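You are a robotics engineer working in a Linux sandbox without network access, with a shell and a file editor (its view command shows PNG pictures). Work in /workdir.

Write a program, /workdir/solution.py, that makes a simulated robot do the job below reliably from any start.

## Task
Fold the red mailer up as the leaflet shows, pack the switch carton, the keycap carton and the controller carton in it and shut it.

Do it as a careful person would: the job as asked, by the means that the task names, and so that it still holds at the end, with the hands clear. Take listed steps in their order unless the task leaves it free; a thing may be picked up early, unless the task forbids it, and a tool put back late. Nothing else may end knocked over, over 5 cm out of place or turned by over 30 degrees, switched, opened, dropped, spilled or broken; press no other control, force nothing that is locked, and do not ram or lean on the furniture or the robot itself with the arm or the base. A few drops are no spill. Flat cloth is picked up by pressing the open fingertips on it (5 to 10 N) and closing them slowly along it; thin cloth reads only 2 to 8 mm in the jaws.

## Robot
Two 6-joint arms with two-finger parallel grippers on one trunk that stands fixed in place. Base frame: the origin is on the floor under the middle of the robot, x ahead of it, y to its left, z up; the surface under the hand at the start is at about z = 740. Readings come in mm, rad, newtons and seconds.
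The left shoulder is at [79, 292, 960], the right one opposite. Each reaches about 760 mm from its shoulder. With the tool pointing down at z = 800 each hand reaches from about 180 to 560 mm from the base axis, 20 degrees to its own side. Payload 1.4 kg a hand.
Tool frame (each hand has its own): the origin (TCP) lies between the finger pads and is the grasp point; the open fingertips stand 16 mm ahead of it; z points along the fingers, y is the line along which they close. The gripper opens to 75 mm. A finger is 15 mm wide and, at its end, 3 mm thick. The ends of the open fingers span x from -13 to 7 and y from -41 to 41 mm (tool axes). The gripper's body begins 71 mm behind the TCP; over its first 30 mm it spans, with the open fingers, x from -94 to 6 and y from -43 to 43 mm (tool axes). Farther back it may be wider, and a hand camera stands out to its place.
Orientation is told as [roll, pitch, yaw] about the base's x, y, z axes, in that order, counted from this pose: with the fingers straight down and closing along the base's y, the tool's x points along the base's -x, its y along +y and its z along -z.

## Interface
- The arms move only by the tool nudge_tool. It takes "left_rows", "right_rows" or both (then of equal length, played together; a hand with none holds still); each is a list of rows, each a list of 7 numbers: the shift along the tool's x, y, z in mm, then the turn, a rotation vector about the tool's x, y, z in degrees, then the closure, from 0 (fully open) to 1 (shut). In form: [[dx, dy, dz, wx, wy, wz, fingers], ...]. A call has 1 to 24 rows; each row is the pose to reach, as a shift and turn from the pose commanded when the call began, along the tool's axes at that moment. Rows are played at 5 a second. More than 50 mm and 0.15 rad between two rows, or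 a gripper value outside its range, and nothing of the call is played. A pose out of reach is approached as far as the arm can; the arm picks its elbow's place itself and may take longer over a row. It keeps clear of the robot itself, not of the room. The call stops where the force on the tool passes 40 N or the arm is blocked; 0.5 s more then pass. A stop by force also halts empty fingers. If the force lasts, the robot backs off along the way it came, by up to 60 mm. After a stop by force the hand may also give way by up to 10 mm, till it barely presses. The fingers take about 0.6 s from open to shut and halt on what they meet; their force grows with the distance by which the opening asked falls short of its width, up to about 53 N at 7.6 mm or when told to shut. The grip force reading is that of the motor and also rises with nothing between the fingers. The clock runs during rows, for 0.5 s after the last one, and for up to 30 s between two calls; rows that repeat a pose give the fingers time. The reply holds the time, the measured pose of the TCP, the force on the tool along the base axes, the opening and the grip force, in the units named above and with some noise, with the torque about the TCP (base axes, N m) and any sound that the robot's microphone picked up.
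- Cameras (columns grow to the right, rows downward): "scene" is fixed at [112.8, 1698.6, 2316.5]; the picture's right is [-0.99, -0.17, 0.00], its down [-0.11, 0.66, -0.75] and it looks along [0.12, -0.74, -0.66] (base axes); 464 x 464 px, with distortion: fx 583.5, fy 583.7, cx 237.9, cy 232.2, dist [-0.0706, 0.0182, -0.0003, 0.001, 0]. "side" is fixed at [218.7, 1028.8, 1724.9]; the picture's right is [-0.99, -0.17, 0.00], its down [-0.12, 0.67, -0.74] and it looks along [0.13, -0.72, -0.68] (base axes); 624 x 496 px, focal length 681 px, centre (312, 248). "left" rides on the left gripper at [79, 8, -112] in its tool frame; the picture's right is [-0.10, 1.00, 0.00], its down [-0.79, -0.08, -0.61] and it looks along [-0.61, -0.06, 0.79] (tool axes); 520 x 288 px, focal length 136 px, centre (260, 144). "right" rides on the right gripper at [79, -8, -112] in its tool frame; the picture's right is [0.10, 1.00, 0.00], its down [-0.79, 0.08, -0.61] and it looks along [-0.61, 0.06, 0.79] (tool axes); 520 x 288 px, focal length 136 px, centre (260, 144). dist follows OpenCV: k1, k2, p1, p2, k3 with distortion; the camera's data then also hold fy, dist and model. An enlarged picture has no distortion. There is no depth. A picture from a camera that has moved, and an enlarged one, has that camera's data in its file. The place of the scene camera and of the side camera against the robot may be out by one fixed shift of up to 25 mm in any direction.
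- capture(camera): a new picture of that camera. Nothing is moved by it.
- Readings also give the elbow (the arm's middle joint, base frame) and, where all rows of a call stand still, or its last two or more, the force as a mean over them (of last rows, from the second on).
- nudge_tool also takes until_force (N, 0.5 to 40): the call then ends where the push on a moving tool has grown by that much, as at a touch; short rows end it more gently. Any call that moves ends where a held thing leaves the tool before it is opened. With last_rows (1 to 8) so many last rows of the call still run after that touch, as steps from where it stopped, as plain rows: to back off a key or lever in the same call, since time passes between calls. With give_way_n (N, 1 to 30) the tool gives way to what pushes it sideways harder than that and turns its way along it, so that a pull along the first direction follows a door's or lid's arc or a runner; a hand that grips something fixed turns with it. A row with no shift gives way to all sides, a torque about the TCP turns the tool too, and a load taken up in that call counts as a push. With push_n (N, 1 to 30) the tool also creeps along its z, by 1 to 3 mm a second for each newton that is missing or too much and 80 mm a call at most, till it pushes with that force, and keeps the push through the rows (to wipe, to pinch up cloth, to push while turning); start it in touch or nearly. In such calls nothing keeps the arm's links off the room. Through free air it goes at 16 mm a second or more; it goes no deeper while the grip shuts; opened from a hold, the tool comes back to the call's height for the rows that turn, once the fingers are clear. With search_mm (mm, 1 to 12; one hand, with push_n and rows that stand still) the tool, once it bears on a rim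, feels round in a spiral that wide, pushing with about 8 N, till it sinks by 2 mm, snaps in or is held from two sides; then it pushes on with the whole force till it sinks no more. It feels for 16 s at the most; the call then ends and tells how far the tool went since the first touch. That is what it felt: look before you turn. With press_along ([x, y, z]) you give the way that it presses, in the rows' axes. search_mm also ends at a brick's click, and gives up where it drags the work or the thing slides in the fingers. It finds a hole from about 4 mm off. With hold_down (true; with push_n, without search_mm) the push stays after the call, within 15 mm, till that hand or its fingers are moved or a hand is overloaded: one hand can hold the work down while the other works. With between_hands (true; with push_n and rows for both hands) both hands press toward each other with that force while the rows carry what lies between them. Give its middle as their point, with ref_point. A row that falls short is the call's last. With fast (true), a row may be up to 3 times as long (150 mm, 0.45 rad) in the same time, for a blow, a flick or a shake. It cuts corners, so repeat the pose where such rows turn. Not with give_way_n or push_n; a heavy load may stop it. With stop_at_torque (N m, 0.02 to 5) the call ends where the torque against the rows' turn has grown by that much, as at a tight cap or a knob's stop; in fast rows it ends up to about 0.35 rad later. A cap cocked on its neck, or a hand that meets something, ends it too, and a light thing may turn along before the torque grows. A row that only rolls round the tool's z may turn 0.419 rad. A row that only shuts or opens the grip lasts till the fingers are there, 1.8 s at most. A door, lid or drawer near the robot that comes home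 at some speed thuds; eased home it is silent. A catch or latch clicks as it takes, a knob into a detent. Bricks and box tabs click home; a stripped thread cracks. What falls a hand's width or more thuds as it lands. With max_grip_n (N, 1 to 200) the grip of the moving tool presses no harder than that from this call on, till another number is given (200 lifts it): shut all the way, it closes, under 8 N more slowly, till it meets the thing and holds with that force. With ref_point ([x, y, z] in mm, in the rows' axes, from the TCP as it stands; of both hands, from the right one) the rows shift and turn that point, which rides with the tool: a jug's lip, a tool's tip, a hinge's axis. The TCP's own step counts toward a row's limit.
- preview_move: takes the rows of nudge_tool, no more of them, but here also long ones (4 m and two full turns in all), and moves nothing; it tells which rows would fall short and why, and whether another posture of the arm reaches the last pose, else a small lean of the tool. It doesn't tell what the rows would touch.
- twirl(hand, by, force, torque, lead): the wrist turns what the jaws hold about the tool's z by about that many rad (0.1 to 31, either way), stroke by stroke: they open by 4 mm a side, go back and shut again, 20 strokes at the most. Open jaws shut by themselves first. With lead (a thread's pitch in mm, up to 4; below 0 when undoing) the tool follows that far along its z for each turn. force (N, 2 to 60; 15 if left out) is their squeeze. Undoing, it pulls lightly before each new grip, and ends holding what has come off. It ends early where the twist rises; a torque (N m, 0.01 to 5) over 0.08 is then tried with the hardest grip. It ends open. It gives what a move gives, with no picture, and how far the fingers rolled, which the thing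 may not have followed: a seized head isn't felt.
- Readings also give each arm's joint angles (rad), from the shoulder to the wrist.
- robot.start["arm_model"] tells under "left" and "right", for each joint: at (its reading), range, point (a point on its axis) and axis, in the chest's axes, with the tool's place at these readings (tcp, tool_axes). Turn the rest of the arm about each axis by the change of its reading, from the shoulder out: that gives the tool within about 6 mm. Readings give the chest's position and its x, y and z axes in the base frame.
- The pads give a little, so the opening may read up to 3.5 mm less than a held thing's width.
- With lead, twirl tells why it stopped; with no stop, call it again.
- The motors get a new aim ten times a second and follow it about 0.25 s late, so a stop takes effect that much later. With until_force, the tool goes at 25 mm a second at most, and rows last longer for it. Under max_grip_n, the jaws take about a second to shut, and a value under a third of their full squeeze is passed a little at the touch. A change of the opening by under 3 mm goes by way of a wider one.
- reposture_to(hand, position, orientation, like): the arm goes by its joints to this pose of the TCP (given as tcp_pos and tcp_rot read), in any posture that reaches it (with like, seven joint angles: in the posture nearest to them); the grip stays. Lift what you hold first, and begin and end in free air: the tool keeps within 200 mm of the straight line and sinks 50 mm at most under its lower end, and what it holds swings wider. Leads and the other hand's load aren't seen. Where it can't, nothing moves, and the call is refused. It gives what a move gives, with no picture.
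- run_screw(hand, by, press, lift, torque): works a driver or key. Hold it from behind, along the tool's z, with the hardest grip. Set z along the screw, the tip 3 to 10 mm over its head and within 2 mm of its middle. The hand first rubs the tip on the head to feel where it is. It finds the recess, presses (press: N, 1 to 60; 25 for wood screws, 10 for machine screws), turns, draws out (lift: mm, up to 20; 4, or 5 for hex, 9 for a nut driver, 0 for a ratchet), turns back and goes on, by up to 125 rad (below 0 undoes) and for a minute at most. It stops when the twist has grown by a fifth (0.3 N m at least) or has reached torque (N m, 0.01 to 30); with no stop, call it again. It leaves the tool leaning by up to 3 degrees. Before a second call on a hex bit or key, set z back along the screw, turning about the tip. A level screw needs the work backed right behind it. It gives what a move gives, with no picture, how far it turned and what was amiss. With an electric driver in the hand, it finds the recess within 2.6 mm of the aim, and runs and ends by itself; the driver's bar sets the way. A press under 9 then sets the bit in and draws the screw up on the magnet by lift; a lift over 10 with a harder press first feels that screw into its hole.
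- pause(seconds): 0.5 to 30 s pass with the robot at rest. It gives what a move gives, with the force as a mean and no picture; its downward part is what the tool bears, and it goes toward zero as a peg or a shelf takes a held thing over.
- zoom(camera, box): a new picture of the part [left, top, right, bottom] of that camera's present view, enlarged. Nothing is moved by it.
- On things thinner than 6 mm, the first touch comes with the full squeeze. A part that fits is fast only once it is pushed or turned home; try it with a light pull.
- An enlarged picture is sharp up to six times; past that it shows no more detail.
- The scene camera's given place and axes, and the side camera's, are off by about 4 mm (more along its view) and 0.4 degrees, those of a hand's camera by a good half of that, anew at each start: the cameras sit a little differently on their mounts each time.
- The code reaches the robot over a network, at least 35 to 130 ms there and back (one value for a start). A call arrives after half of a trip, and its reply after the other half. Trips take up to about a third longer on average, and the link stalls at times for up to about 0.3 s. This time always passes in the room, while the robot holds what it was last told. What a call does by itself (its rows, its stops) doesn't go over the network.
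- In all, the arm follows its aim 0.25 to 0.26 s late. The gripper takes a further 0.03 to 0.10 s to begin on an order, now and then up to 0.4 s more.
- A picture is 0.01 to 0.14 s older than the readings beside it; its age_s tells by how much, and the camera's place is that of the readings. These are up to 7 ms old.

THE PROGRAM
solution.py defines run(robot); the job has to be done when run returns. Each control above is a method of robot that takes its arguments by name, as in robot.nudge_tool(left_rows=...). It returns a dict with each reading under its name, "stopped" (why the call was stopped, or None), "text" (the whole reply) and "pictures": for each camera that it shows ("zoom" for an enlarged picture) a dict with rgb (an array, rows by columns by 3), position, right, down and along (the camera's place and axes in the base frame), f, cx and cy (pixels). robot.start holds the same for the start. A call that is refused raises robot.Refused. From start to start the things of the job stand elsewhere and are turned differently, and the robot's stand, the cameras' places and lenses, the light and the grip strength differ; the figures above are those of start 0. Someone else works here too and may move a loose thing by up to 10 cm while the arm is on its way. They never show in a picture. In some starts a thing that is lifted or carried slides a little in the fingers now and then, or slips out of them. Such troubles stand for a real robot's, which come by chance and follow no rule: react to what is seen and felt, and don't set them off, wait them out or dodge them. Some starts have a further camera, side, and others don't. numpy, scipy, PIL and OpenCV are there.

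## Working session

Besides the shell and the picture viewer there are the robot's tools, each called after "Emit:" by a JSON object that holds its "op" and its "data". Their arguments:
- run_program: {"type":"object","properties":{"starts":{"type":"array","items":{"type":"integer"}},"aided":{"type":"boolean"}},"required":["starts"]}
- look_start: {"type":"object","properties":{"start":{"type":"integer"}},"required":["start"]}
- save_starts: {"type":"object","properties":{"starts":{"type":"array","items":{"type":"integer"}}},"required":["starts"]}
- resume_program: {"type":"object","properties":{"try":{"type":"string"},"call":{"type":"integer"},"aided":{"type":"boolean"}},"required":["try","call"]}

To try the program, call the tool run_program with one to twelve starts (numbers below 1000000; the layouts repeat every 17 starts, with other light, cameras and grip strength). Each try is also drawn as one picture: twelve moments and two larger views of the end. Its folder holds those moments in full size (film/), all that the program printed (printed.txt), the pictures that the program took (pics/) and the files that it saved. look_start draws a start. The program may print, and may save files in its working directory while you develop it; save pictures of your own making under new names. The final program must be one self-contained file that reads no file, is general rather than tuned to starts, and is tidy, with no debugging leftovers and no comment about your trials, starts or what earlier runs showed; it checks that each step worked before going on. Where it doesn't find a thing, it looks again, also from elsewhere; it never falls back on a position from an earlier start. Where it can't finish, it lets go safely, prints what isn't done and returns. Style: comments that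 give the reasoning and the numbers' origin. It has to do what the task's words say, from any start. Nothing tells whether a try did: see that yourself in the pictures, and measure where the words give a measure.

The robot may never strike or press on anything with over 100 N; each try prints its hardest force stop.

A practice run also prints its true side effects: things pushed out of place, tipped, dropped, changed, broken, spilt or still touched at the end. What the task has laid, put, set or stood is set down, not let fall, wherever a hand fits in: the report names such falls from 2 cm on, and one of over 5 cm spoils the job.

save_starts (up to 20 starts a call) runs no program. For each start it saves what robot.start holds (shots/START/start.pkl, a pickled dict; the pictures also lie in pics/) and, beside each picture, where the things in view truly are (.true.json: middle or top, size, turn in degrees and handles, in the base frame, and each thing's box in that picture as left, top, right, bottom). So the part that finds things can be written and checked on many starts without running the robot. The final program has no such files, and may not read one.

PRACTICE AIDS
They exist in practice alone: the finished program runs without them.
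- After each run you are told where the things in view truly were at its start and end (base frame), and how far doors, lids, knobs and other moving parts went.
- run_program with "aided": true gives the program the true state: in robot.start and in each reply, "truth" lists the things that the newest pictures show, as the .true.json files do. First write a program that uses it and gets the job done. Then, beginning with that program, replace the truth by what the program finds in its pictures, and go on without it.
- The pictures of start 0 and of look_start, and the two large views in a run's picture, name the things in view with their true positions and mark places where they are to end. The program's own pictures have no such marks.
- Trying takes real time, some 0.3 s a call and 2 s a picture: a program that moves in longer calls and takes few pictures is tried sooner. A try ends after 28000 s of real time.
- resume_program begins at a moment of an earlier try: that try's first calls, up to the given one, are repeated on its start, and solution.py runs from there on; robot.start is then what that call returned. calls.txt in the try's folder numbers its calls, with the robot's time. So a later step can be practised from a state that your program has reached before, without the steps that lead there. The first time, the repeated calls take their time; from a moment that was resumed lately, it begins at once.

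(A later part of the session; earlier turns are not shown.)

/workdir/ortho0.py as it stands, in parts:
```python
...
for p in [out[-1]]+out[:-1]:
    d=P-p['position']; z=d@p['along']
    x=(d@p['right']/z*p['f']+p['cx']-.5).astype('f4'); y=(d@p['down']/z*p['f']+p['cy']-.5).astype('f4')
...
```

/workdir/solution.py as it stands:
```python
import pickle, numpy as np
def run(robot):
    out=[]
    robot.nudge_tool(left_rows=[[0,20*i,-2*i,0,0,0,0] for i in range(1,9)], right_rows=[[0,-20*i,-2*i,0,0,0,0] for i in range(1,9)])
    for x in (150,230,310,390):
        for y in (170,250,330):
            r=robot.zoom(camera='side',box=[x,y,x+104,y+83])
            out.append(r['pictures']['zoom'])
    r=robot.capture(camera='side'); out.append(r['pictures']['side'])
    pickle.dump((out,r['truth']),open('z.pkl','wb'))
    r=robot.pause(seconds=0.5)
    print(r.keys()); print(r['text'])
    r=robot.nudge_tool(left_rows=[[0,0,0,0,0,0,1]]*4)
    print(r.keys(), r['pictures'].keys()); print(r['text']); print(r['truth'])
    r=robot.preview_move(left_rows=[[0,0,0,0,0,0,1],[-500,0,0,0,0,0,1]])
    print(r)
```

View /workdir/pics/ortho.png

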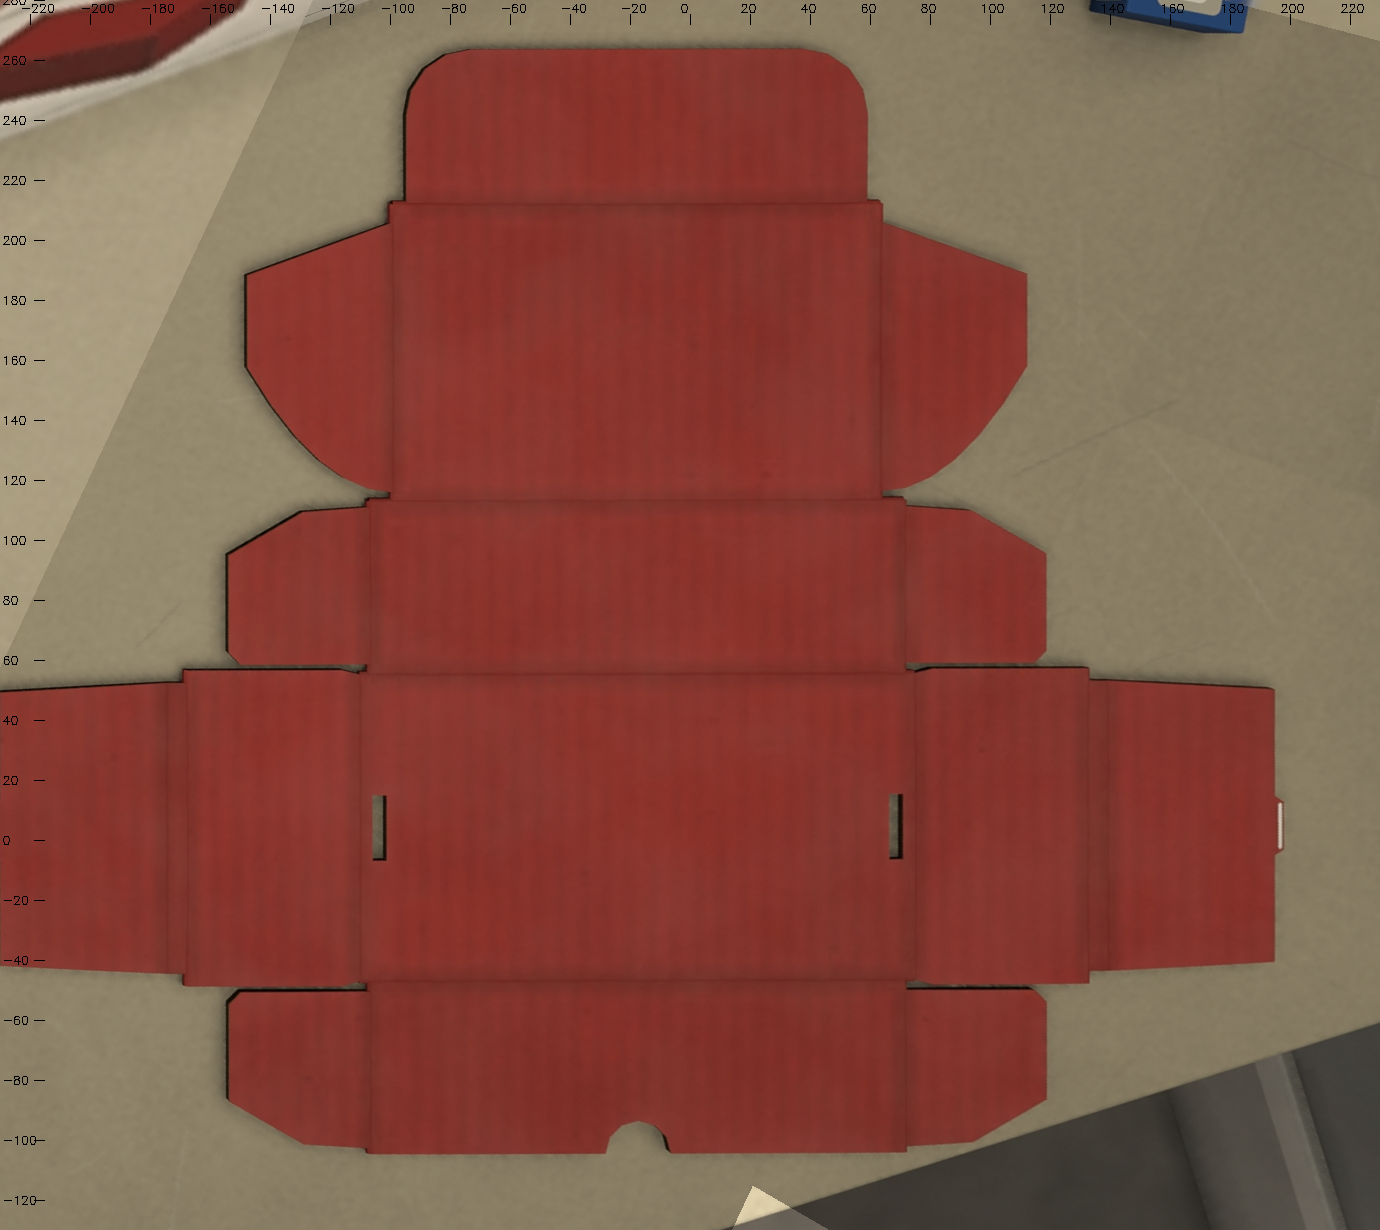

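```bash
mkdir -p /workdir/dev && cd /workdir/dev && cat > kin.py <<'EOF'
import numpy as np, cv2, pickle, time
from scipy.spatial.transform import Rotation as Rot
R_DOWN = np.diag([-1., 1., -1.])
def rotvec(v): return cv2.Rodrigues(np.asarray(v, float))[0]
def logrot(R): return Rot.from_matrix(R).as_rotvec()
def rx(d): return rotvec([np.radians(d),0,0])
def ry(d): return rotvec([0,np.radians(d),0])
def rz(d): return rotvec([0,0,np.radians(d)])
def unit(v):
    v=np.asarray(v,float); return v/np.linalg.norm(v)
def pose(p=(0,0,0),R=np.eye(3)):
    T=np.eye(4); T[:3,:3]=R; T[:3,3]=p; return T
def inv(T):
    return pose(-T[:3,:3].T@T[:3,3],T[:3,:3].T)
def apply(T,P): return np.asarray(P,float)@T[:3,:3].T+T[:3,3]
def from_rpy(r): return Rot.from_euler('xyz',r).as_matrix()@R_DOWN
def to_rpy(R): return Rot.from_matrix(R@R_DOWN).as_euler('xyz')
def blend(A,B,s):
    return pose(A[:3,3]*(1-s)+B[:3,3]*s, A[:3,:3]@rotvec(s*logrot(A[:3,:3].T@B[:3,:3])))
def axes(z,y):
    z=unit(z); y=unit(np.asarray(y,float)-z*np.dot(y,z)); return np.c_[np.cross(y,z),y,z]
JOINTS=[0,1,3,4,5,6]
class Chain:
    def __init__(s,m,chest):
        s.at=np.array(m['at'])[JOINTS]; s.rng=np.array(m['range'])[JOINTS]
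        s.pt=np.array(m['point'])[JOINTS]+chest; s.ax=np.array([unit(a) for a in np.array(m['axis'])[JOINTS]])
        s.T0=pose(np.array(m['tcp'])+chest,Rot.from_matrix(np.array(m['tool_axes']).T).as_matrix())
    def fk(s,q,full=False):
        R=np.eye(3); t=np.zeros(3); P=np.zeros((6,3)); A=np.zeros((6,3))
        for i in range(6):
            P[i]=R@s.pt[i]+t; A[i]=R@s.ax[i]
            R=R@rotvec(s.ax[i]*(q[i]-s.at[i])); t=P[i]-R@s.pt[i]
        T=pose(t,R)@s.T0
        if not full: return T
        return T,np.r_[np.cross(A,T[:3,3]-P).T,A.T],P
    def ik(s,T,q=None,margin=0.0,n=40):
        q=np.array(s.at if q is None else q,float); W=np.array([1,1,1,200,200,200.])
        for _ in range(n):
            F,J,_p=s.fk(q,True)
            e=np.r_[T[:3,3]-F[:3,3],logrot(T[:3,:3]@F[:3,:3].T)]*W
            if np.linalg.norm(e)<.05: break
            J=J*W[:,None]
            d=np.linalg.solve(J.T@J+25*np.eye(6),J.T@e)
            q=np.clip(q+d*min(1,.4/np.abs(d).max()),s.rng[:,0]+margin,s.rng[:,1]-margin)
        return q,np.linalg.norm(e)
EOF
cat > rob.py <<'EOF'
LOG=[]
def log(*a):
    with open('log.txt','a') as f: print(*[np.round(x,1).tolist() if isinstance(x,np.ndarray) else (round(float(x),2) if isinstance(x,float) else x) for x in a],file=f)
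def rec(**k):
    with open('rec.pkl','ab') as f: pickle.dump(k,f)
class Rig:
    def __init__(s,robot,state=None):
        s.robot=robot; s.r=robot.start; s.truth={}
        s.cmd={h:s.read(h) for h in('left','right')}; s.grip={'left':0.,'right':0.}
        if state: s.cmd,s.grip=state
        s.note(s.r)
    def note(s,r):
        for e in r.get('truth',[]): s.truth[e['name'].replace('red mailer ','')]=e
        s.fresh=[e['name'].replace('red mailer ','') for e in r.get('truth',[])]
        if 'left_tcp_pos' in r: s.r=r
        return r
    def read(s,h): return pose(s.r[h+'_tcp_pos'],from_rpy(s.r[h+'_tcp_rot']))
    def q(s,h): return np.array(s.r[h+'_joint angles'])[JOINTS]
    def angles(s): return {''.join(w[0] for w in k.split()):s.truth[k]['now'] for k in s.fresh if 'now' in s.truth[k]}
    def play(s,paths,grips={},**kw):
        n=max(len(p) for p in paths.values())
        for a in range(0,n,24):
            args={}; last={}
            for h,p in paths.items():
                rows=[]; I=inv(s.cmd[h])
                s.grip[h]=grips.get(h,s.grip[h])
                for i in range(a,min(n,a+24)):
                    T=p[min(i,len(p)-1)]; D=I@T
                    rows.append([*map(float,D[:3,3]),*map(float,np.degrees(logrot(D[:3,:3]))),float(s.grip[h])]); last[h]=T
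                args[h+'_rows']=rows
            r=s.note(s.robot.nudge_tool(**args,**kw))
            s.cmd.update(last)
            rec(kind='move',cmd=dict(s.cmd),grip=dict(s.grip),r={k:v for k,v in r.items() if k not in('pictures','text')})
            extra=[l for l in r['text'].split('\n') if not l.startswith(('left_','right_','chest','t:')) and 'joints allow' not in l]
            if r['stopped'] or extra: log('  !!',r['stopped'],extra)
            if r['stopped']: return r
        return r
    def line(s,h,*Ts,mm=30,rad=.12):
        out=[]; A=s.cmd[h]
        for B in Ts:
            n=int(max(1,np.ceil(np.linalg.norm(B[:3,3]-A[:3,3])/mm),np.ceil(np.linalg.norm(logrot(A[:3,:3].T@B[:3,:3]))/rad)))
            out+=[blend(A,B,(i+1)/n) for i in range(n)]; A=B
        return out
    def go(s,h,*Ts,grip=None,mm=30,**kw):
        return s.play({h:s.line(h,*Ts,mm=mm)},{} if grip is None else {h:grip},**kw)
    def err(s,h):
        A=s.read(h);B=s.cmd[h]; return np.r_[A[:3,3]-B[:3,3],np.degrees(logrot(A[:3,:3]@B[:3,:3].T))]
    def zoom_at(s,cam,pic,P,half):
        d=np.asarray(P,float)-pic['position']; z=d@pic['along']
        x=d@pic['right']/z*pic['f']+pic['cx']; y=d@pic['down']/z*pic['f']+pic['cy']; w=half/z*pic['f']
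        H,W=pic['rgb'].shape[:2]
        r=s.note(s.robot.zoom(camera=cam,box=[float(max(0,x-w)),float(max(0,y-w)),float(min(W,x+w)),float(min(H,y+w))]))
        return r['pictures']['zoom']
EOF
cat > mk.sh <<'EOF'
#!/bin/bash
cd /workdir/dev; cat "$@" > ../solution.py; python3 -m py_compile ../solution.py
EOF
chmod +x mk.sh
cat > e1.py <<'EOF'
def run(robot):
    g=Rig(robot); pic=robot.start['pictures']['side']; t0=time.time()
    g.go('left',pose([300,380,950],R_DOWN))
    P=np.array([450,-50,900.]); view=unit(P-pic['position'])
    ch=Chain(robot.start['arm_model']['right'],np.array(robot.start['chest position']))
    hz=unit([view[0],view[1],0]); side=np.cross([0,0,1],hz)
    z=unit(np.cross(side,view)); z*=-np.sign(z[2])
    for k,(y,gr) in enumerate([(view,0),(view,1),(-side,1),(-side,0),(side,1),(side,0),(-view,0)]):
        T=pose(P,axes(z,y)); q,e=ch.ik(T,g.q('right'))
        log(k,q,e)
        if e>1: continue
        g.go('right',T,T,T,T,grip=gr); log(g.err('right'),time.time()-t0)
        p=g.zoom_at('side',pic,P-z*60,110); rec(kind='pic',pic=p,T=g.read('right'))
        p=g.zoom_at('side',pic,P-z*10,50); rec(kind='pic',pic=p,T=g.read('right'))
        log(time.time()-t0)
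    g.go('right',pose(P,R_DOWN),grip=1)
    robot.capture(camera='right');robot.zoom(camera='right',box=[200,100,320,200])
    g.go('right',*[pose(P,R_DOWN)]*4,grip=0)
    robot.capture(camera='right');robot.zoom(camera='right',box=[180,100,340,200])
EOF
./mk.sh kin.py rob.py e1.py
```

```text
(no output)
```

Emit:
{"op": "run_program", "data": {"starts": [1]}}

```text
start 1: the program ran to its end; ended at 17 s after 13 calls; force stops 0; side effects: none; picture: runs/004_start1/film.png
truly, at the start (base frame, mm): red mailer middle [280.0, -50.0, 741.0], turned -65.0 degrees; switch carton middle [542.0, 194.0, 749.0], turned 102.0 degrees; red mailer inside top [284.0, -48.0, 743.0], turned -65.0 degrees; keycap carton middle [513.0, -329.0, 748.0], turned -41.0 degrees; controller carton middle [401.0, -313.0, 748.0], turned -67.0 degrees; red mailer left outer wall middle [228.0, 61.0, 741.0], turned to -0.0 degrees (shut 90.0, open 0.0); red mailer left back ear middle [303.0, 85.0, 741.0], turned to 0.0 degrees (shut 90.0, open 0.0); red mailer back wall middle [353.0, -15.0, 741.0], turned to -0.0 degrees (shut 90.0, open 0.0); red mailer left wall top middle [214.0, 90.0, 741.0], turned to -0.0 degrees (shut 90.0, open 0.0); red mailer left front ear middle [161.0, 17.0, 741.0], turned to -0.0 degrees (shut 90.0, open 0.0); red mailer front wall middle [208.0, -85.0, 741.0], turned to 0.0 degrees (shut 90.0, open 0.0); red mailer left inner wall middle [200.0, 118.0, 741.0], turned to -0.0 degrees (shut 90.0, open 0.0); red mailer right inner wall middle [361.0, -218.0, 741.0], turned to -0.0 degrees (shut 90.0, open 0.0); red mailer right wall top middle [347.0, -190.0, 741.0], turned to -0.0 degrees (shut 90.0, open 0.0); red mailer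 left lid wing middle [380.0, 112.0, 741.0], turned to 0.0 degrees (shut 90.0, open 0.0); red mailer right outer wall middle [333.0, -161.0, 741.0], turned to -0.0 degrees (shut 90.0, open 0.0)
truly, at the end (base frame, mm): red mailer middle [280.0, -50.0, 741.0], turned -65.0 degrees; switch carton middle [542.0, 194.0, 749.0], turned 102.0 degrees; red mailer inside top [284.0, -48.0, 743.0], turned -65.0 degrees; keycap carton middle [513.0, -329.0, 748.0], turned -41.0 degrees; controller carton middle [401.0, -313.0, 748.0], turned -67.0 degrees; red mailer right lid wing middle [469.0, -74.0, 741.0], turned to 0.0 degrees (shut 90.0, open 0.0); red mailer lid middle [424.0, 19.0, 741.0], turned to -0.0 degrees (shut 90.0, open 0.0); red mailer right back ear middle [400.0, -117.0, 741.0], turned to 0.0 degrees (shut 90.0, open 0.0); red mailer back wall middle [353.0, -15.0, 741.0], turned to -0.0 degrees (shut 90.0, open 0.0); red mailer tuck flap middle [492.0, 51.0, 741.0], turned to -0.0 degrees (shut 90.0, open 0.0); red mailer right outer wall middle [333.0, -161.0, 741.0], turned to -0.0 degrees (shut 90.0, open 0.0); red mailer left lid wing middle [380.0, 112.0, 741.0], turned to 0.0 degrees (shut 90.0, open 0.0); red mailer right wall top middle [347.0, -190.0, 741.0], turned to -0.0 degrees (shut 90.0, open 0.0); red mailer left back ear middle [303.0, 85.0, 741.0], turned to 0.0 degrees (shut 90.0, open 0.0); red mailer right inner wall middle [361.0, -218.0, 741.0], turned to -0.0 degrees (shut 90.0, open 0.0); red mailer right front ear middle [257.0, -186.0, 741.0], turned to -0.0 degrees (shut 90.0, open 0.0)
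truly, parts that move: red mailer left outer wall turns from 90 (shut) to 0 (open) degrees: -0 at the start, -0 to -0 on the way, -0 at the end; red mailer left back ear turns from 90 (shut) to 0 (open) degrees: 0 at the start, 0 to 0 on the way, 0 at the end; red mailer back wall turns from 90 (shut) to 0 (open) degrees: -0 at the start, -0 to -0 on the way, -0 at the end; red mailer left wall top turns from 90 (shut) to 0 (open) degrees: -0 at the start, -0 to -0 on the way, -0 at the end; red mailer left front ear turns from 90 (shut) to 0 (open) degrees: -0 at the start, -0 to -0 on the way, -0 at the end; red mailer front wall turns from 90 (shut) to 0 (open) degrees: 0 at the start, 0 to 0 on the way, 0 at the end; red mailer left inner wall turns from 90 (shut) to 0 (open) degrees: -0 at the start, -0 to -0 on the way, -0 at the end; red mailer right inner wall turns from 90 (shut) to 0 (open) degrees: -0 at the start, -0 to -0 on the way, -0 at the end
```

```bash
cd /workdir; d=$(ls -d runs/* | tail -1); cat $d/log.txt; ls $d/pics | grep png
```

```text
0 [0.4, 0.6, 1.4, 1.2, 1.1, 2.1] 174.35
1 [0.4, 0.6, 1.4, 1.2, 1.1, 2.1] 174.35
2 [0.5, 0.8, 1.0, 1.4, 1.1, -1.7] 0.0
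[0.2, -1.0, 0.6, -0.1, -0.1, -0.3] 8.49
10.93
3 [0.5, 0.8, 1.0, 1.4, 1.1, -1.7] 0.01
[-0.1, 0.0, -1.0, -0.0, -0.2, -0.1] 12.28
14.49
4 [0.4, 0.3, 1.8, 1.1, 1.1, -2.1] 589.94
5 [0.4, 0.3, 1.8, 1.1, 1.1, -2.1] 589.94
6 [0.4, 1.1, 0.5, 1.5, 1.1, -0.2] 78.62
000_left.png
000_right.png
000_scene.png
000_side.png
004_zoom.png
005_zoom.png
007_zoom.png
008_zoom.png
011_right.png
012_zoom.png
014_right.png
015_zoom.png
```

```bash
cd /workdir; cat > dev/mont.py <<'EOF'
import sys,cv2,numpy as np
def mont(ims,out,cols=3):
    ims=[cv2.imread(i) if isinstance(i,str) else i for i in ims]
    h=max(i.shape[0] for i in ims); w=max(i.shape[1] for i in ims); n=(len(ims)+cols-1)//cols
    W=np.zeros((h*n,w*cols,3),np.uint8)
    for k,i in enumerate(ims): W[k//cols*h:k//cols*h+i.shape[0],k%cols*w:k%cols*w+i.shape[1]]=i
    cv2.imwrite(out,W)
if __name__=='__main__': mont(sys.argv[2:],'/workdir/pics/m.png',int(sys.argv[1]))
EOF
python3 - <<'EOF'
import sys; sys.path.insert(0,'dev')
from mont import *
d='runs/004_start1/pics/'
ims=[cv2.imread(d+n+'.png') for n in '004_zoom 005_zoom 012_zoom 007_zoom 008_zoom 015_zoom'.split()]
ims=[(255*(i/255.)**.6).astype('u1') for i in ims]
mont(ims,'pics/m.png')
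EOF
```

```text
(no output)
```

View /workdir/pics/m.png

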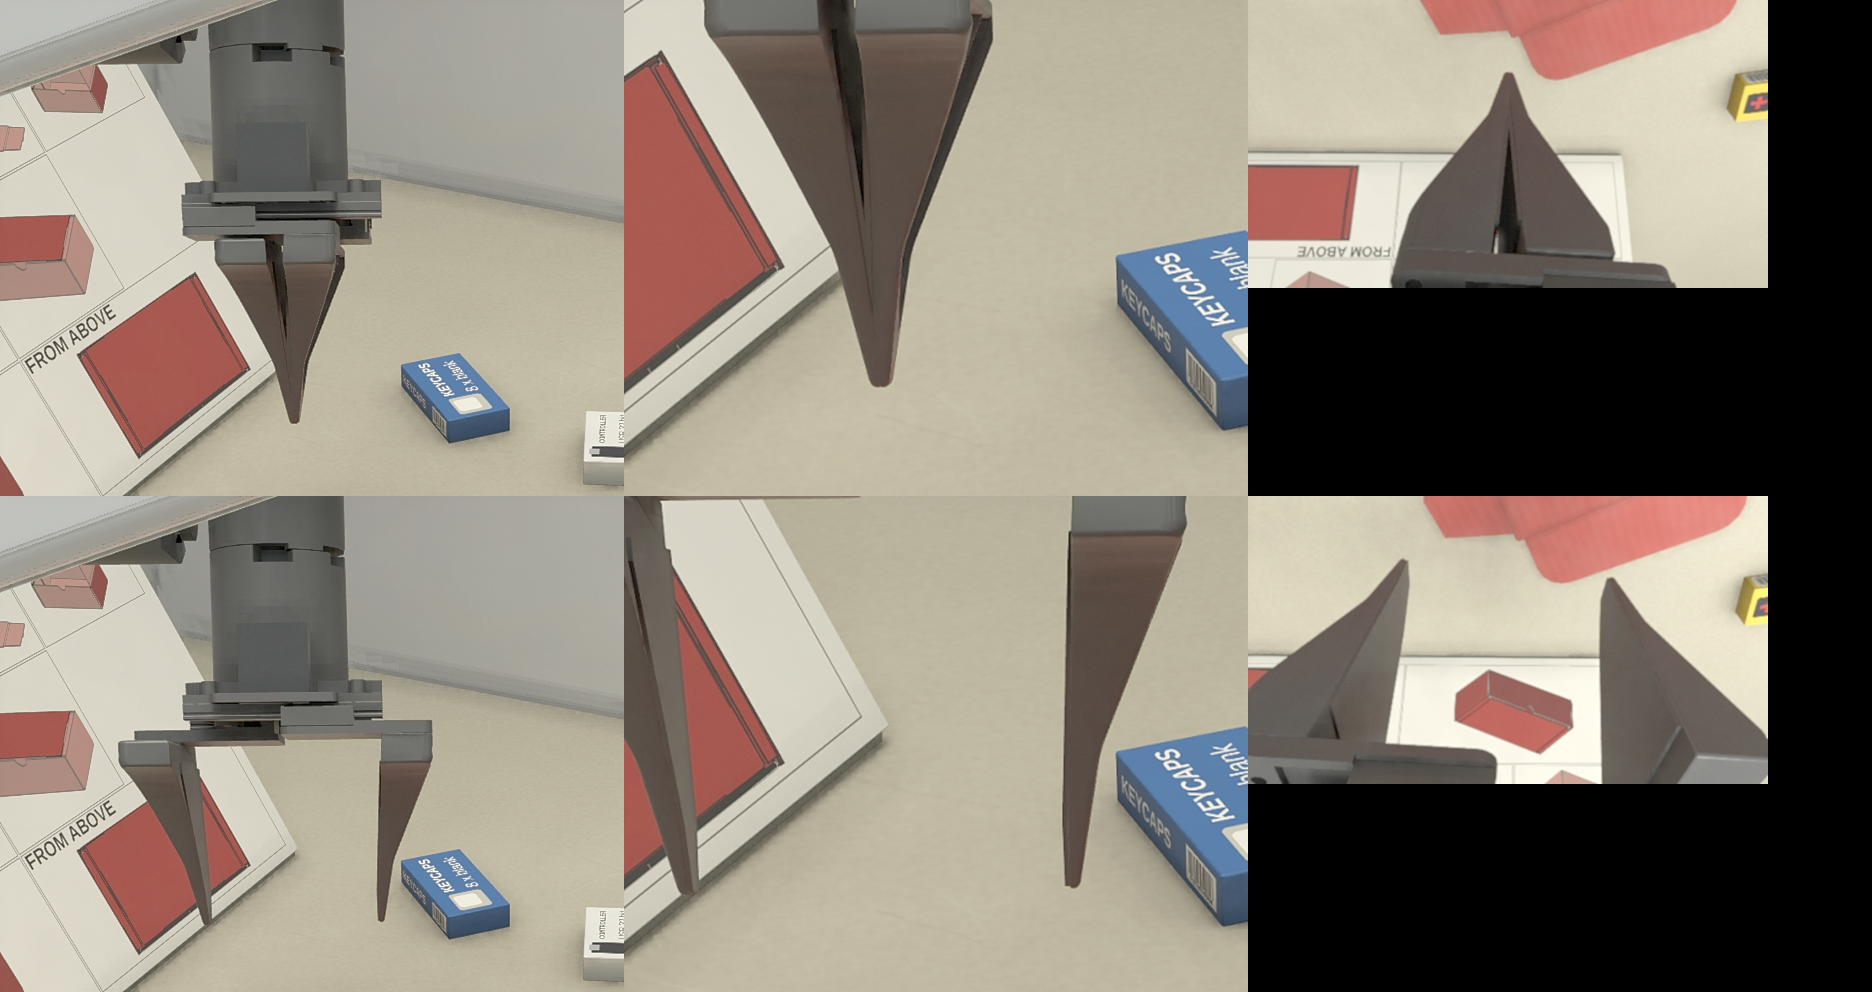

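```bash
cd /workdir; python3 - <<'EOF'
import json,numpy as np,collections
acc=collections.defaultdict(list)
for s in range(17):
    th={}
    for c in ['scene','side','left','right']:
        for e in json.load(open('shots/%d/pics/000_%s.true.json'%(s,c)))['things']: th[e['name'].replace('red mailer ','')]=e
    c=np.array(th['red mailer']['centre'][:2])
    d=np.array(th['left inner wall']['centre'][:2])-c
    if 'right inner wall' in th: d=np.array(th['left inner wall']['centre'][:2])-th['right inner wall']['centre'][:2]
    ex=-d/np.linalg.norm(d); M=np.array([ex,[-ex[1],ex[0]]])
    for n,e in th.items():
        if 'pivot' in e:
            sg=np.array([-1,1]) if n.startswith('left') else np.ones(2)
            acc[n.replace('left ','').replace('right ','')].append(np.r_[M@(e['pivot'][:2]-c)*sg,M@(e['centre'][:2]-c)*sg])
for n,v in acc.items(): print(n,len(v),np.mean(v,0).round(2))
import cv2
im=cv2.imread('pics/ortho.png').astype(float)
r=cv2.GaussianBlur(im[...,2]-im[...,1],(0,0),.8)>45
cs,_=cv2.findContours(r.astype('u1'),cv2.RETR_EXTERNAL,cv2.CHAIN_APPROX_NONE)
c=max(cs,key=len); a=cv2.approxPolyDP(c,1.6,True)[:,0]
print([tuple(np.round([(x-637)/2.975,(827-y)/2.975],1).tolist()) for x,y in a if x>600])
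EOF
```

```text
Traceback (most recent call last):
  File "<stdin>", line 8, in <module>
KeyError: 'left inner wall'
```

```bash
cd /workdir; python3 - <<'EOF'
import json,numpy as np,collections
acc=collections.defaultdict(list)
for s in range(17):
    th={}
    for c in ['scene','side','left','right']:
        for e in json.load(open('shots/%d/pics/000_%s.true.json'%(s,c)))['things']: th[e['name'].replace('red mailer ','')]=e
    if not('right inner wall' in th and 'left inner wall' in th): continue
    c=np.array(th['red mailer']['centre'][:2])
    d=np.array(th['left inner wall']['centre'][:2])-th['right inner wall']['centre'][:2]
    ex=-d/np.linalg.norm(d); M=np.array([ex,[-ex[1],ex[0]]])
    for n,e in th.items():
        if 'pivot' in e:
            sg=np.array([-1,1]) if n.startswith('left') else np.ones(2)
            acc[n.replace('left ','').replace('right ','')].append(np.r_[M@(e['pivot'][:2]-c)*sg,M@(e['centre'][:2]-c)*sg])
for n,v in acc.items(): print(n,len(v),np.mean(v,0).round(2))
import cv2
im=cv2.imread('pics/ortho.png').astype(float)
r=cv2.GaussianBlur(im[...,2]-im[...,1],(0,0),.8)>45
cs,_=cv2.findContours(r.astype('u1'),cv2.RETR_EXTERNAL,cv2.CHAIN_APPROX_NONE)
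c=max(cs,key=len); a=cv2.approxPolyDP(c,1.6,True)[:,0]
print([tuple(np.round([(x-637)/2.975,(827-y)/2.975],1).tolist()) for x,y in a if x>600])
EOF
```

```text
outer wall 26 [9.3200e+01 2.0000e-02 1.2253e+02 5.0000e-02]
back ear 16 [ 89.73  81.48 112.22  79.12]
wall top 26 [1.5129e+02 2.0000e-02 1.5495e+02 4.0000e-02]
inner wall 26 [1.5811e+02 1.1000e-01 1.8633e+02 3.0000e-02]
front ear 20 [ 89.85 -81.3  112.34 -78.98]
back wall 10 [8.000e-02 5.160e+01 1.600e-01 8.082e+01]
lid wing 8 [ 81.8  157.87 103.   159.86]
front wall 10 [  0.18 -51.59   0.23 -80.17]
lid 1 [ -0.34 109.02  -0.42 159.03]
[(-11.4, -109.6), (-9.4, -104.2), (-5.0, -99.8), (-0.3, -98.5), (6.1, -100.2), (9.7, -103.9), (11.1, -108.6), (12.1, -109.6), (89.7, -108.9), (90.8, -106.9), (112.6, -105.5), (137.1, -91.4), (137.5, -59.2), (133.4, -54.8), (91.1, -54.8), (90.1, -53.8), (90.8, -51.4), (94.5, -51.1), (99.8, -52.8), (151.6, -52.1), (151.6, -48.7), (152.3, -48.1), (187.2, -46.7), (213.8, -44.7), (214.1, -9.4), (216.1, -7.7), (215.1, -6.7), (215.1, 7.7), (216.5, 8.4), (214.1, 10.8), (213.8, 46.1), (165.4, 49.1), (152.9, 49.1), (151.6, 50.1), (150.9, 53.4), (99.2, 53.4), (93.1, 52.1), (90.8, 52.8), (89.7, 54.1), (90.4, 55.5), (133.1, 55.5), (137.1, 59.2), (137.1, 91.8), (112.9, 106.2), (90.8, 107.9), (89.4, 110.6), (82.7, 110.9), (82.0, 111.9), (83.4, 113.6), (90.4, 114.3), (97.5, 117.3), (104.9, 122.4), (115.0, 132.1), (123.0, 142.5), (130.8, 155.0), (130.8, 185.9), (83.4, 202.7), (82.4, 203.7), (82.0, 209.7), (77.0, 211.4), (77.3, 240.0), (75.6, 248.1), (70.3, 255.8), (63.2, 260.2), (56.5, 261.5)]
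```

```bash
cd /workdir/dev && cat > model.py <<'EOF'
CARD=3.0
def mirrored(half): return half+[(-u,v) for u,v in half[::-1]]
def flipped(pts,su,sv=1):
    out=[(u*su,v*sv) for u,v in pts]; return out if su*sv>0 else out[::-1]
EAR=[(90,55),(133,55),(137.4,59.3),(137.4,91.7),(112.8,105.9),(90,107.4)]
PANELS={'base':(None,None,None,mirrored([(93,-51.5),(93,51.5)])),
 'front':('base',(0,-51.5),(0,-1),mirrored([(0,-98.6),(5.6,-100),(9.6,-104),(11,-109.4),(90,-109.4),(90,-51.5)])),
 'back':('base',(0,51.5),(0,1),mirrored([(90,51.5),(90,110)])),
 'lid':('back',(0,110),(0,1),mirrored([(82.3,110),(82.3,209.6)])),
 'tuck':('lid',(0,209.6),(0,1),mirrored([(77.3,209.6),(77.3,240),(75.6,248.3),(70.8,255.3),(63.8,259.9),(55.5,261.6)]))}
for _s,_u in(('R',1),('L',-1)):
    PANELS['outer'+_s]=('base',(93*_u,0),(_u,0),flipped([(93,-51.5),(99,-53),(151.3,-53),(151.3,53),(99,53),(93,51.5)],_u))
    PANELS['top'+_s]=('outer'+_s,(151.3*_u,0),(_u,0),flipped([(151.3,-48.9),(158.1,-48.7),(158.1,48.7),(151.3,48.9)],_u))
    PANELS['inner'+_s]=('top'+_s,(158.1*_u,0),(_u,0),flipped([(158.1,-48.7),(214,-45.5),(214,45.5),(158.1,48.7)],_u))
    PANELS['fear'+_s]=('front',(90*_u,0),(_u,0),flipped(EAR,_u,-1))
    PANELS['bear'+_s]=('back',(90*_u,0),(_u,0),flipped(EAR,_u))
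    PANELS['wing'+_s]=('lid',(82.3*_u,0),(_u,0),flipped([(82.3,113.4),(90.4,114.2),(97.5,117.3),(104.9,122.4),(115,132.1),(123,142.5),(131,155),(131,186),(82.3,203.2)],_u))
def panel_poses(angles):
    out={}
    for n,(par,at,d,_) in PANELS.items():
        if par is None: out[n]=np.eye(4); continue
        R=rotvec(np.array([d[1],-d[0],0])*np.radians(angles.get(n,0.))); p=np.array([*at,CARD/2])
        out[n]=out[par]@pose(p-R@p,R)
    return out
def flat_outline(step=3.):
    polys=[np.array(p[3],'f4') for p in PANELS.values()]; P=[];N=[]
    for pl in polys:
        for a,b in zip(pl,np.roll(pl,-1,0)):
            L=np.linalg.norm(b-a)
            if L<3: continue
            t=(b-a)/L; nrm=np.array([t[1],-t[0]]); k=max(1,int(L/step))
            for i in range(k):
                p=a+t*L*(i+.5)/k
                if all(cv2.pointPolygonTest(o,tuple(map(float,p+nrm*d)),False)<0 for o in polys for d in(1,3,5,7)):
                    P.append([*p,CARD]);N.append([*nrm,0])
    return np.array(P),np.array(N)
OUT_P,OUT_N=flat_outline()
def cam_pose(pic): return pose(pic['position'],Rot.from_matrix(np.c_[pic['right'],pic['down'],pic['along']]).as_matrix())
def project(pic,X):
    z=np.maximum(X[...,2],1e-3); x=X[...,0]/z; y=X[...,1]/z
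    if 'dist' in pic:
        k1,k2,p1,p2,k3=pic['dist']; r=np.minimum(x*x+y*y,1.5); k=1+r*(k1+r*(k2+r*k3))
        x,y=x*k+2*p1*x*y+p2*(r+2*x*x),y*k+p1*(r+2*y*y)+2*p2*x*y
    return np.stack([x*pic['f']+pic['cx']-.5,y*pic.get('fy',pic['f'])+pic['cy']-.5],-1)
def sample(img,xy):
    return cv2.remap(img,xy[...,0].astype('f4'),xy[...,1].astype('f4'),cv2.INTER_LINEAR,borderMode=cv2.BORDER_CONSTANT,borderValue=0)
def fit_flat(pic,T,reach=(30,30,20,12,8,5,3,2,2,2)):
    """T: blank in camera"""
    rgb=pic['rgb'].astype('f4'); H,W=rgb.shape[:2]
    red=rgb[...,0]-rgb[...,1]; lum=rgb[...,1]
    isred=(red>.35*rgb[...,0])&(red>15)&(rgb[...,2]>.6*lum); top=np.median(red[isred]) if isred.any() else 50; gr=np.median(lum[isred])
    for w in reach:
        X=apply(T,OUT_P); xy=project(pic,X); t=np.cross(OUT_N,[0,0,1])
        tt=project(pic,apply(T,OUT_P+t))-xy; nn=project(pic,apply(T,OUT_P+OUT_N))-xy
        n=np.c_[tt[:,1],-tt[:,0]]; n/=np.linalg.norm(n,axis=1)[:,None]+1e-9; n*=np.sign((n*nn).sum(1))[:,None]
        ok=(X[:,2]>20)&(xy[:,0]>3)&(xy[:,0]<W-4)&(xy[:,1]>3)&(xy[:,1]<H-4)
        s=np.arange(-w-6,w+8.1,.5); L=xy[:,None]+s[None,:,None]*n[:,None]
        a=sample(red,L); l=sample(lum,L)
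        k=np.arange(12,len(s)-16)
        gdt=a[:,k-2]+a[:,k-1]-a[:,k+1]-a[:,k+2]
        good=(a[:,k-6]>.6*top)&(a[:,k+6]<.45*top)&(np.maximum(l[:,k+8],l[:,k+15])>gr*1.15)
        sc=np.where(good,gdt,0)*(1-.5*np.abs(s[k])/w); j=sc.argmax(1); I=np.arange(len(j))
        ok&=sc[I,j]>.25*top
        jj=np.clip(j[:,None]+np.arange(-3,4),0,len(k)-1); gw=np.maximum(gdt[I[:,None],jj]-.3*gdt[I,j][:,None],0)
        d=(gw*s[k][jj]).sum(1)/(gw.sum(1)+1e-9)
        if ok.sum()<20: return T,0,99
        X=X[ok];n=n[ok];d=d[ok]; c=X.mean(0)
        g3=np.c_[n*pic['f']/X[:,2:],-(n*X[:,:2]).sum(1)*pic['f']/X[:,2]**2]
        J=np.c_[g3,np.cross(X-c,g3)]; x=np.zeros(6); pr=np.diag([1,1,1,200**2,200**2,200**2])*(.002*w*w)
        for sg in(w,w/2,w/4,w/6):
            wt=1/(1+((d-J@x)/sg)**2); x=np.linalg.solve(J.T@(J*wt[:,None])+pr,J.T@(wt*d))
        R=rotvec(x[3:]); T=pose(c+x[:3]-R@c,R)@T
    return T,int(ok.sum()),float(np.median(np.abs(d-J@x)))
EOF
cat > e2.py <<'EOF'
def run(robot):
    g=Rig(robot); t0=time.time(); rng=np.random.default_rng(0)
    c=np.array(g.truth['red mailer']['centre']); rec(kind='start',start=robot.start)
    for h,sg in(('right',-1),('left',1)):
        o='left' if h=='right' else 'right'
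        g.go(o,pose([300,-380*sg,950],R_DOWN))
        ch=Chain(robot.start['arm_model'][h],np.array(robot.start['chest position'])); k=0
        while k<16:
            P=np.r_[c[:2]+rng.uniform([-20,-60],[140,60])+[0,sg*50],rng.uniform(800,860)]
            T=pose(P,rz(rng.uniform(-30,30)-sg*40)@ry(rng.uniform(-35,10))@rx(rng.uniform(-25,25))@R_DOWN)
            q,e=ch.ik(T,g.q(h),.1)
            if e>1: continue
            k+=1; g.go(h,T,T,T); p=robot.capture(camera=h)['pictures'][h]
            rec(kind='pic',h=h,pic=p,T=g.read(h),q=g.q(h),cmd=T); log(h,g.err(h),time.time()-t0)
        g.go(h,pose([300,200*sg,950],R_DOWN))
EOF
./mk.sh kin.py rob.py model.py e2.py
```

```text
(no output)
```

Emit:
{"op": "run_program", "data": {"starts": [3], "aided": true}}

```text
start 3: the program ran to its end; ended at 85 s after 68 calls; force stops 0; side effects: none; picture: runs/005_start3/film.png
truly, at the start (base frame, mm): red mailer middle [313.0, 25.0, 741.0], turned -89.0 degrees; switch carton middle [493.0, 246.0, 749.0], turned -125.0 degrees; red mailer inside top [317.0, 25.0, 743.0], turned -89.0 degrees; keycap carton middle [352.0, -318.0, 748.0], turned -103.0 degrees; controller carton middle [471.0, -212.0, 748.0], turned -173.0 degrees; red mailer right inner wall middle [317.0, -161.0, 741.0], turned to -0.0 degrees (shut 90.0, open 0.0); red mailer right wall top middle [316.0, -130.0, 741.0], turned to -0.0 degrees (shut 90.0, open 0.0); red mailer right outer wall middle [316.0, -97.0, 741.0], turned to -0.0 degrees (shut 90.0, open 0.0); red mailer right back ear middle [394.0, -85.0, 741.0], turned to 0.0 degrees (shut 90.0, open 0.0); red mailer right front ear middle [236.0, -89.0, 741.0], turned to -0.0 degrees (shut 90.0, open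 0.0); red mailer left front ear middle [231.0, 135.0, 741.0], turned to -0.0 degrees (shut 90.0, open 0.0); red mailer front wall middle [232.0, 23.0, 741.0], turned to 0.0 degrees (shut 90.0, open 0.0); red mailer right lid wing middle [475.0, -74.0, 741.0], turned to 0.0 degrees (shut 90.0, open 0.0); red mailer left outer wall middle [309.0, 147.0, 741.0], turned to -0.0 degrees (shut 90.0, open 0.0); red mailer left wall top middle [309.0, 180.0, 741.0], turned to -0.0 degrees (shut 90.0, open 0.0); red mailer left inner wall middle [308.0, 211.0, 741.0], turned to -0.0 degrees (shut 90.0, open 0.0)
truly, at the end (base frame, mm): red mailer middle [313.0, 25.0, 741.0], turned -89.0 degrees; switch carton middle [493.0, 246.0, 749.0], turned -125.0 degrees; red mailer inside top [317.0, 25.0, 743.0], turned -89.0 degrees; keycap carton middle [352.0, -318.0, 748.0], turned -103.0 degrees; controller carton middle [471.0, -212.0, 748.0], turned -173.0 degrees; red mailer left inner wall middle [308.0, 211.0, 741.0], turned to -0.0 degrees (shut 90.0, open 0.0); red mailer left wall top middle [309.0, 180.0, 741.0], turned to -0.0 degrees (shut 90.0, open 0.0); red mailer left outer wall middle [309.0, 147.0, 741.0], turned to -0.0 degrees (shut 90.0, open 0.0); red mailer left front ear middle [231.0, 135.0, 741.0], turned to -0.0 degrees (shut 90.0, open 0.0); red mailer left back ear middle [389.0, 139.0, 741.0], turned to 0.0 degrees (shut 90.0, open 0.0); red mailer left lid wing middle [470.0, 132.0, 741.0], turned to 0.0 degrees (shut 90.0, open 0.0); red mailer front wall middle [232.0, 23.0, 741.0], turned to 0.0 degrees (shut 90.0, open 0.0); red mailer back wall middle [393.0, 27.0, 741.0], turned to -0.0 degrees (shut 90.0, open 0.0); red mailer right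 inner wall middle [317.0, -161.0, 741.0], turned to -0.0 degrees (shut 90.0, open 0.0); red mailer lid middle [472.0, 29.0, 741.0], turned to -0.0 degrees (shut 90.0, open 0.0); red mailer right wall top middle [316.0, -130.0, 741.0], turned to -0.0 degrees (shut 90.0, open 0.0)
truly, parts that move: red mailer right inner wall turns from 90 (shut) to 0 (open) degrees: -0 at the start, -0 to -0 on the way, -0 at the end; red mailer right wall top turns from 90 (shut) to 0 (open) degrees: -0 at the start, -0 to -0 on the way, -0 at the end; red mailer right outer wall turns from 90 (shut) to 0 (open) degrees: -0 at the start, -0 to -0 on the way, -0 at the end; red mailer right back ear turns from 90 (shut) to 0 (open) degrees: 0 at the start, 0 to 0 on the way, 0 at the end; red mailer right front ear turns from 90 (shut) to 0 (open) degrees: -0 at the start, -0 to -0 on the way, -0 at the end; red mailer left front ear turns from 90 (shut) to 0 (open) degrees: -0 at the start, -0 to -0 on the way, -0 at the end; red mailer front wall turns from 90 (shut) to 0 (open) degrees: 0 at the start, 0 to 0 on the way, 0 at the end; red mailer right lid wing turns from 90 (shut) to 0 (open) degrees: 0 at the start, 0 to 0 on the way, 0 at the end
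```

```bash
cd /workdir; d=$(ls -d runs/* | tail -1); cat $d/log.txt | head -20
cat > dev/off.py <<'EOF'
import sys,glob,os; sys.path.insert(0,'/workdir/dev')
from mont import mont
def use(*fs):
    g=sys._getframe(1).f_globals
    for f in fs: exec(compile(open('/workdir/dev/'+f).read(),f,'exec'),g)
def rundir(n=None):
    return sorted(glob.glob('/workdir/runs/*'))[-1] if n is None else glob.glob('/workdir/runs/%03d_*'%n)[0]
def recs(n=None):
    import pickle
    out=[]
    with open(rundir(n)+'/rec.pkl','rb') as f:
        while True:
            try: out.append(pickle.load(f))
            except EOFError: return out
EOF
cat > dev/a2.py <<'EOF'
from off import *
use('kin.py','model.py')
R=recs(5); B=pose([313,25,740],rz(-89)); ims=[]; data=[]
for r in R:
    if r['kind']!='pic': continue
    p=r['pic']; C=cam_pose(p); t0=time.time(); T,n,res=fit_flat(p,inv(C)@B)
    Ct=B@inv(T); Tt=Ct@inv(C)@r['T']
    print(r['h'],n,round(res,2),(Tt[:3,3]-r['T'][:3,3]).round(1),np.degrees(logrot(Tt[:3,:3]@r['T'][:3,:3].T)).round(1),r['q'].round(1))
    data.append((r['h'],r['q'],r['T'],Tt,n,res))
    im=p['rgb'][...,::-1].copy()
    for x,y in project(p,apply(T,OUT_P)): cv2.circle(im,(int(round(x)),int(round(y))),0,(0,255,0)) if abs(x)+abs(y)<1e4 else 0
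    ims.append(im)
mont(ims[:3]+ims[16:19],'/workdir/pics/m.png',3); pickle.dump(data,open('/tmp/d.pkl','wb'))
print(time.time()-t0, inv(r['T'])@C)
EOF
python3 dev/a2.py
```

```text
right [0.4, -2.1, 0.7, -0.5, -0.0, -0.3] 5.29
right [-0.2, 1.5, 3.1, 0.4, -0.3, -0.1] 8.7
right [1.6, 0.1, 2.0, -0.0, -0.5, 0.3] 11.85
right [0.1, -1.0, -2.7, -0.3, 0.3, 0.2] 14.29
right [0.1, 0.7, 0.4, 0.2, -0.5, -0.0] 17.22
right [-1.1, -0.9, -3.1, 0.0, 0.4, 0.1] 19.89
right [-0.0, -0.8, 1.8, 0.3, -0.2, 0.1] 23.0
right [0.0, -0.0, -1.5, -0.5, 0.1, -0.1] 26.32
right [-0.4, -0.3, -1.9, -0.2, 0.3, 0.3] 29.57
right [-0.2, 0.6, 0.6, -0.0, -0.5, -0.2] 32.39
right [0.8, -1.4, 0.6, -0.1, -0.2, -0.1] 35.53
right [-0.8, 0.5, 1.2, 0.2, -0.1, 0.0] 38.68
right [-1.0, 2.3, 1.1, 0.4, -0.1, -0.1] 41.71
right [0.7, -0.5, -2.1, -0.2, 0.3, -0.3] 44.78
right [-0.4, 0.6, 1.1, 0.4, 0.0, 0.2] 48.16
right [-0.1, -0.1, 1.1, -0.1, -0.2, -0.1] 51.49
left [0.7, 1.9, -0.1, 0.2, -0.1, 0.2] 60.01
left [0.7, 1.3, -1.6, 0.1, 0.4, -0.1] 63.25
left [0.2, 1.3, 0.9, -0.2, 0.1, 0.4] 66.21
left [-0.8, -1.3, 1.3, -0.2, -0.1, -0.5] 68.93
right 257 0.07 [ 2.1 -3.  -1.7] [ 1.  -0.5 -1.1] [0.5 0.8 1.5 0.8 1.2 0.3]
right 306 0.05 [ 0.6 -0.2 -5.5] [ 0.9  0.  -1.1] [ 0.9  0.9  1.2  1.   2.  -0.3]
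right 317 0.04 [ 1.4 -1.5 -2.2] [ 1.  -0.6 -1.2] [0.5 1.  1.  1.3 1.5 0.1]
right 247 0.07 [ 1.7 -1.3 -2.6] [ 0.8 -0.3 -0.9] [0.7 0.7 1.7 0.7 1.5 0.4]
right 326 0.04 [ 0.3  2.  -3. ] [ 1.  -0.4 -1. ] [ 0.7  0.8  1.2  1.2  1.4 -0.5]
right 278 0.05 [ 1.5 -0.3 -2.4] [ 1.  -0.1 -0.8] [ 0.7  0.7  1.6  0.6  1.7 -0.2]
right 302 0.05 [ 0.8 -0.3 -3.6] [ 0.8  0.  -1. ] [0.8 0.8 1.2 1.  1.8 0.3]
right 316 0.05 [0.4 1.6 0.2] [ 0.9 -0.3 -0.5] [ 0.6  0.5  1.8  0.5  1.3 -0.5]
right 323 0.06 [ 0.8  0.7 -0.5] [ 0.9 -0.1 -0.4] [ 0.8  0.3  2.2  0.2  1.9 -0.2]
right 321 0.06 [0.8 1.2 0.3] [ 0.9 -0.4 -0.5] [ 0.6  0.5  2.   0.3  1.4 -0.2]
right 284 0.05 [ 2.2 -1.3 -2. ] [ 0.6 -0.3 -0.8] [0.7 0.6 1.7 0.6 1.3 0.5]
right 289 0.06 [ 1.1  0.6 -2.1] [ 0.6 -0.3 -0.8] [0.7 0.8 1.3 0.9 1.1 0.1]
right 307 0.04 [ 1.1  0.  -0.9] [ 0.8 -0.3 -0.8] [ 0.5  0.9  1.1  1.   1.3 -0.2]
right 311 0.05 [1.4 0.9 0.2] [ 0.7 -0.2 -0.7] [ 0.7  0.5  1.8  0.5  1.2 -0.4]
right 304 0.06 [-0.   1.4 -3.8] [ 0.7  0.2 -0.7] [ 1.   0.6  1.6  0.7  1.8 -0. ]
right 289 0.07 [ 1.5  0.  -1.4] [ 0.6 -0.2 -0.7] [ 0.6  0.9  1.1  0.9  1.2 -0.1]
left 330 0.06 [-0.1  0.2  1.7] [-1.3 -0.9  2.3] [ 0.6  0.6  1.7  1.1  1.2 -0.7]
left 344 0.04 [-4.8  1.9  4.6] [-1.9 -0.1  1.2] [ 0.6  0.3  2.   0.4  1.3 -0.1]
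left 283 0.05 [-4.   0.9  1.7] [-2.  -0.3  1.8] [ 0.6  0.9  1.3  0.8  1.6 -0.3]
left 302 0.06 [-4.5 -1.9  0.7] [-2.1 -0.9  1.8] [ 0.6  0.9  1.2  1.1  1.7 -0.2]
left 253 0.06 [-5.  -2.4  1. ] [-2.5 -0.9  1.7] [0.7 0.5 2.  0.5 1.9 0.3]
left 333 0.06 [-7.2 -1.6  0.4] [-2.4 -0.   1.2] [0.9 0.4 2.2 0.3 1.9 0.4]
left 295 0.05 [-4.5  0.6  2.6] [-1.8 -0.1  1.3] [ 0.6  0.8  1.3  0.9  1.4 -0.6]
left 357 0.05 [-5.7 -0.1  2.8] [-2.7 -0.5  0.9] [ 0.6  0.2  2.2  0.3  1.8 -0.3]
left 263 0.06 [-5.4 -0.9  5.4] [-1.9 -0.4  1. ] [0.5 0.6 1.8 0.4 1.4 0.2]
left 251 0.05 [-2.1 -3.4 -0.5] [-1.9 -1.7  2.3] [0.5 1.  0.8 1.4 1.7 0.3]
left 274 0.06 [-3.   0.   3.1] [-1.4 -0.4  1.7] [ 0.5  1.   1.1  1.   1.3 -0. ]
left 340 0.04 [-5.2  0.3  4.4] [-2.4 -0.5  1.1] [ 0.5  0.2  2.2  0.2  1.6 -0.1]
left 300 0.04 [-7.6 -1.4  1. ] [-2.5 -0.1  0.6] [0.8 0.4 2.  0.3 1.9 0.2]
left 297 0.07 [-1.7  0.1  2.1] [-1.5 -0.8  1.9] [ 0.5  1.1  0.9  1.3  1.3 -0.6]
left 320 0.04 [-5.1  0.6  2.2] [-2.4 -0.3  1.4] [ 0.7  0.4  1.8  0.6  1.7 -0.5]
left 346 0.07 [-6.3  0.6  3.8] [-2.3 -0.   0.8] [ 0.7  0.3  2.3 -0.   1.6  0.2]Traceback (most recent call last):
  File "/workdir/dev/a2.py", line 14, in <module>
    print(time.time()-t0, inv(r['T'])@C)
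                              ~^^^^^
KeyError: 'T'
```

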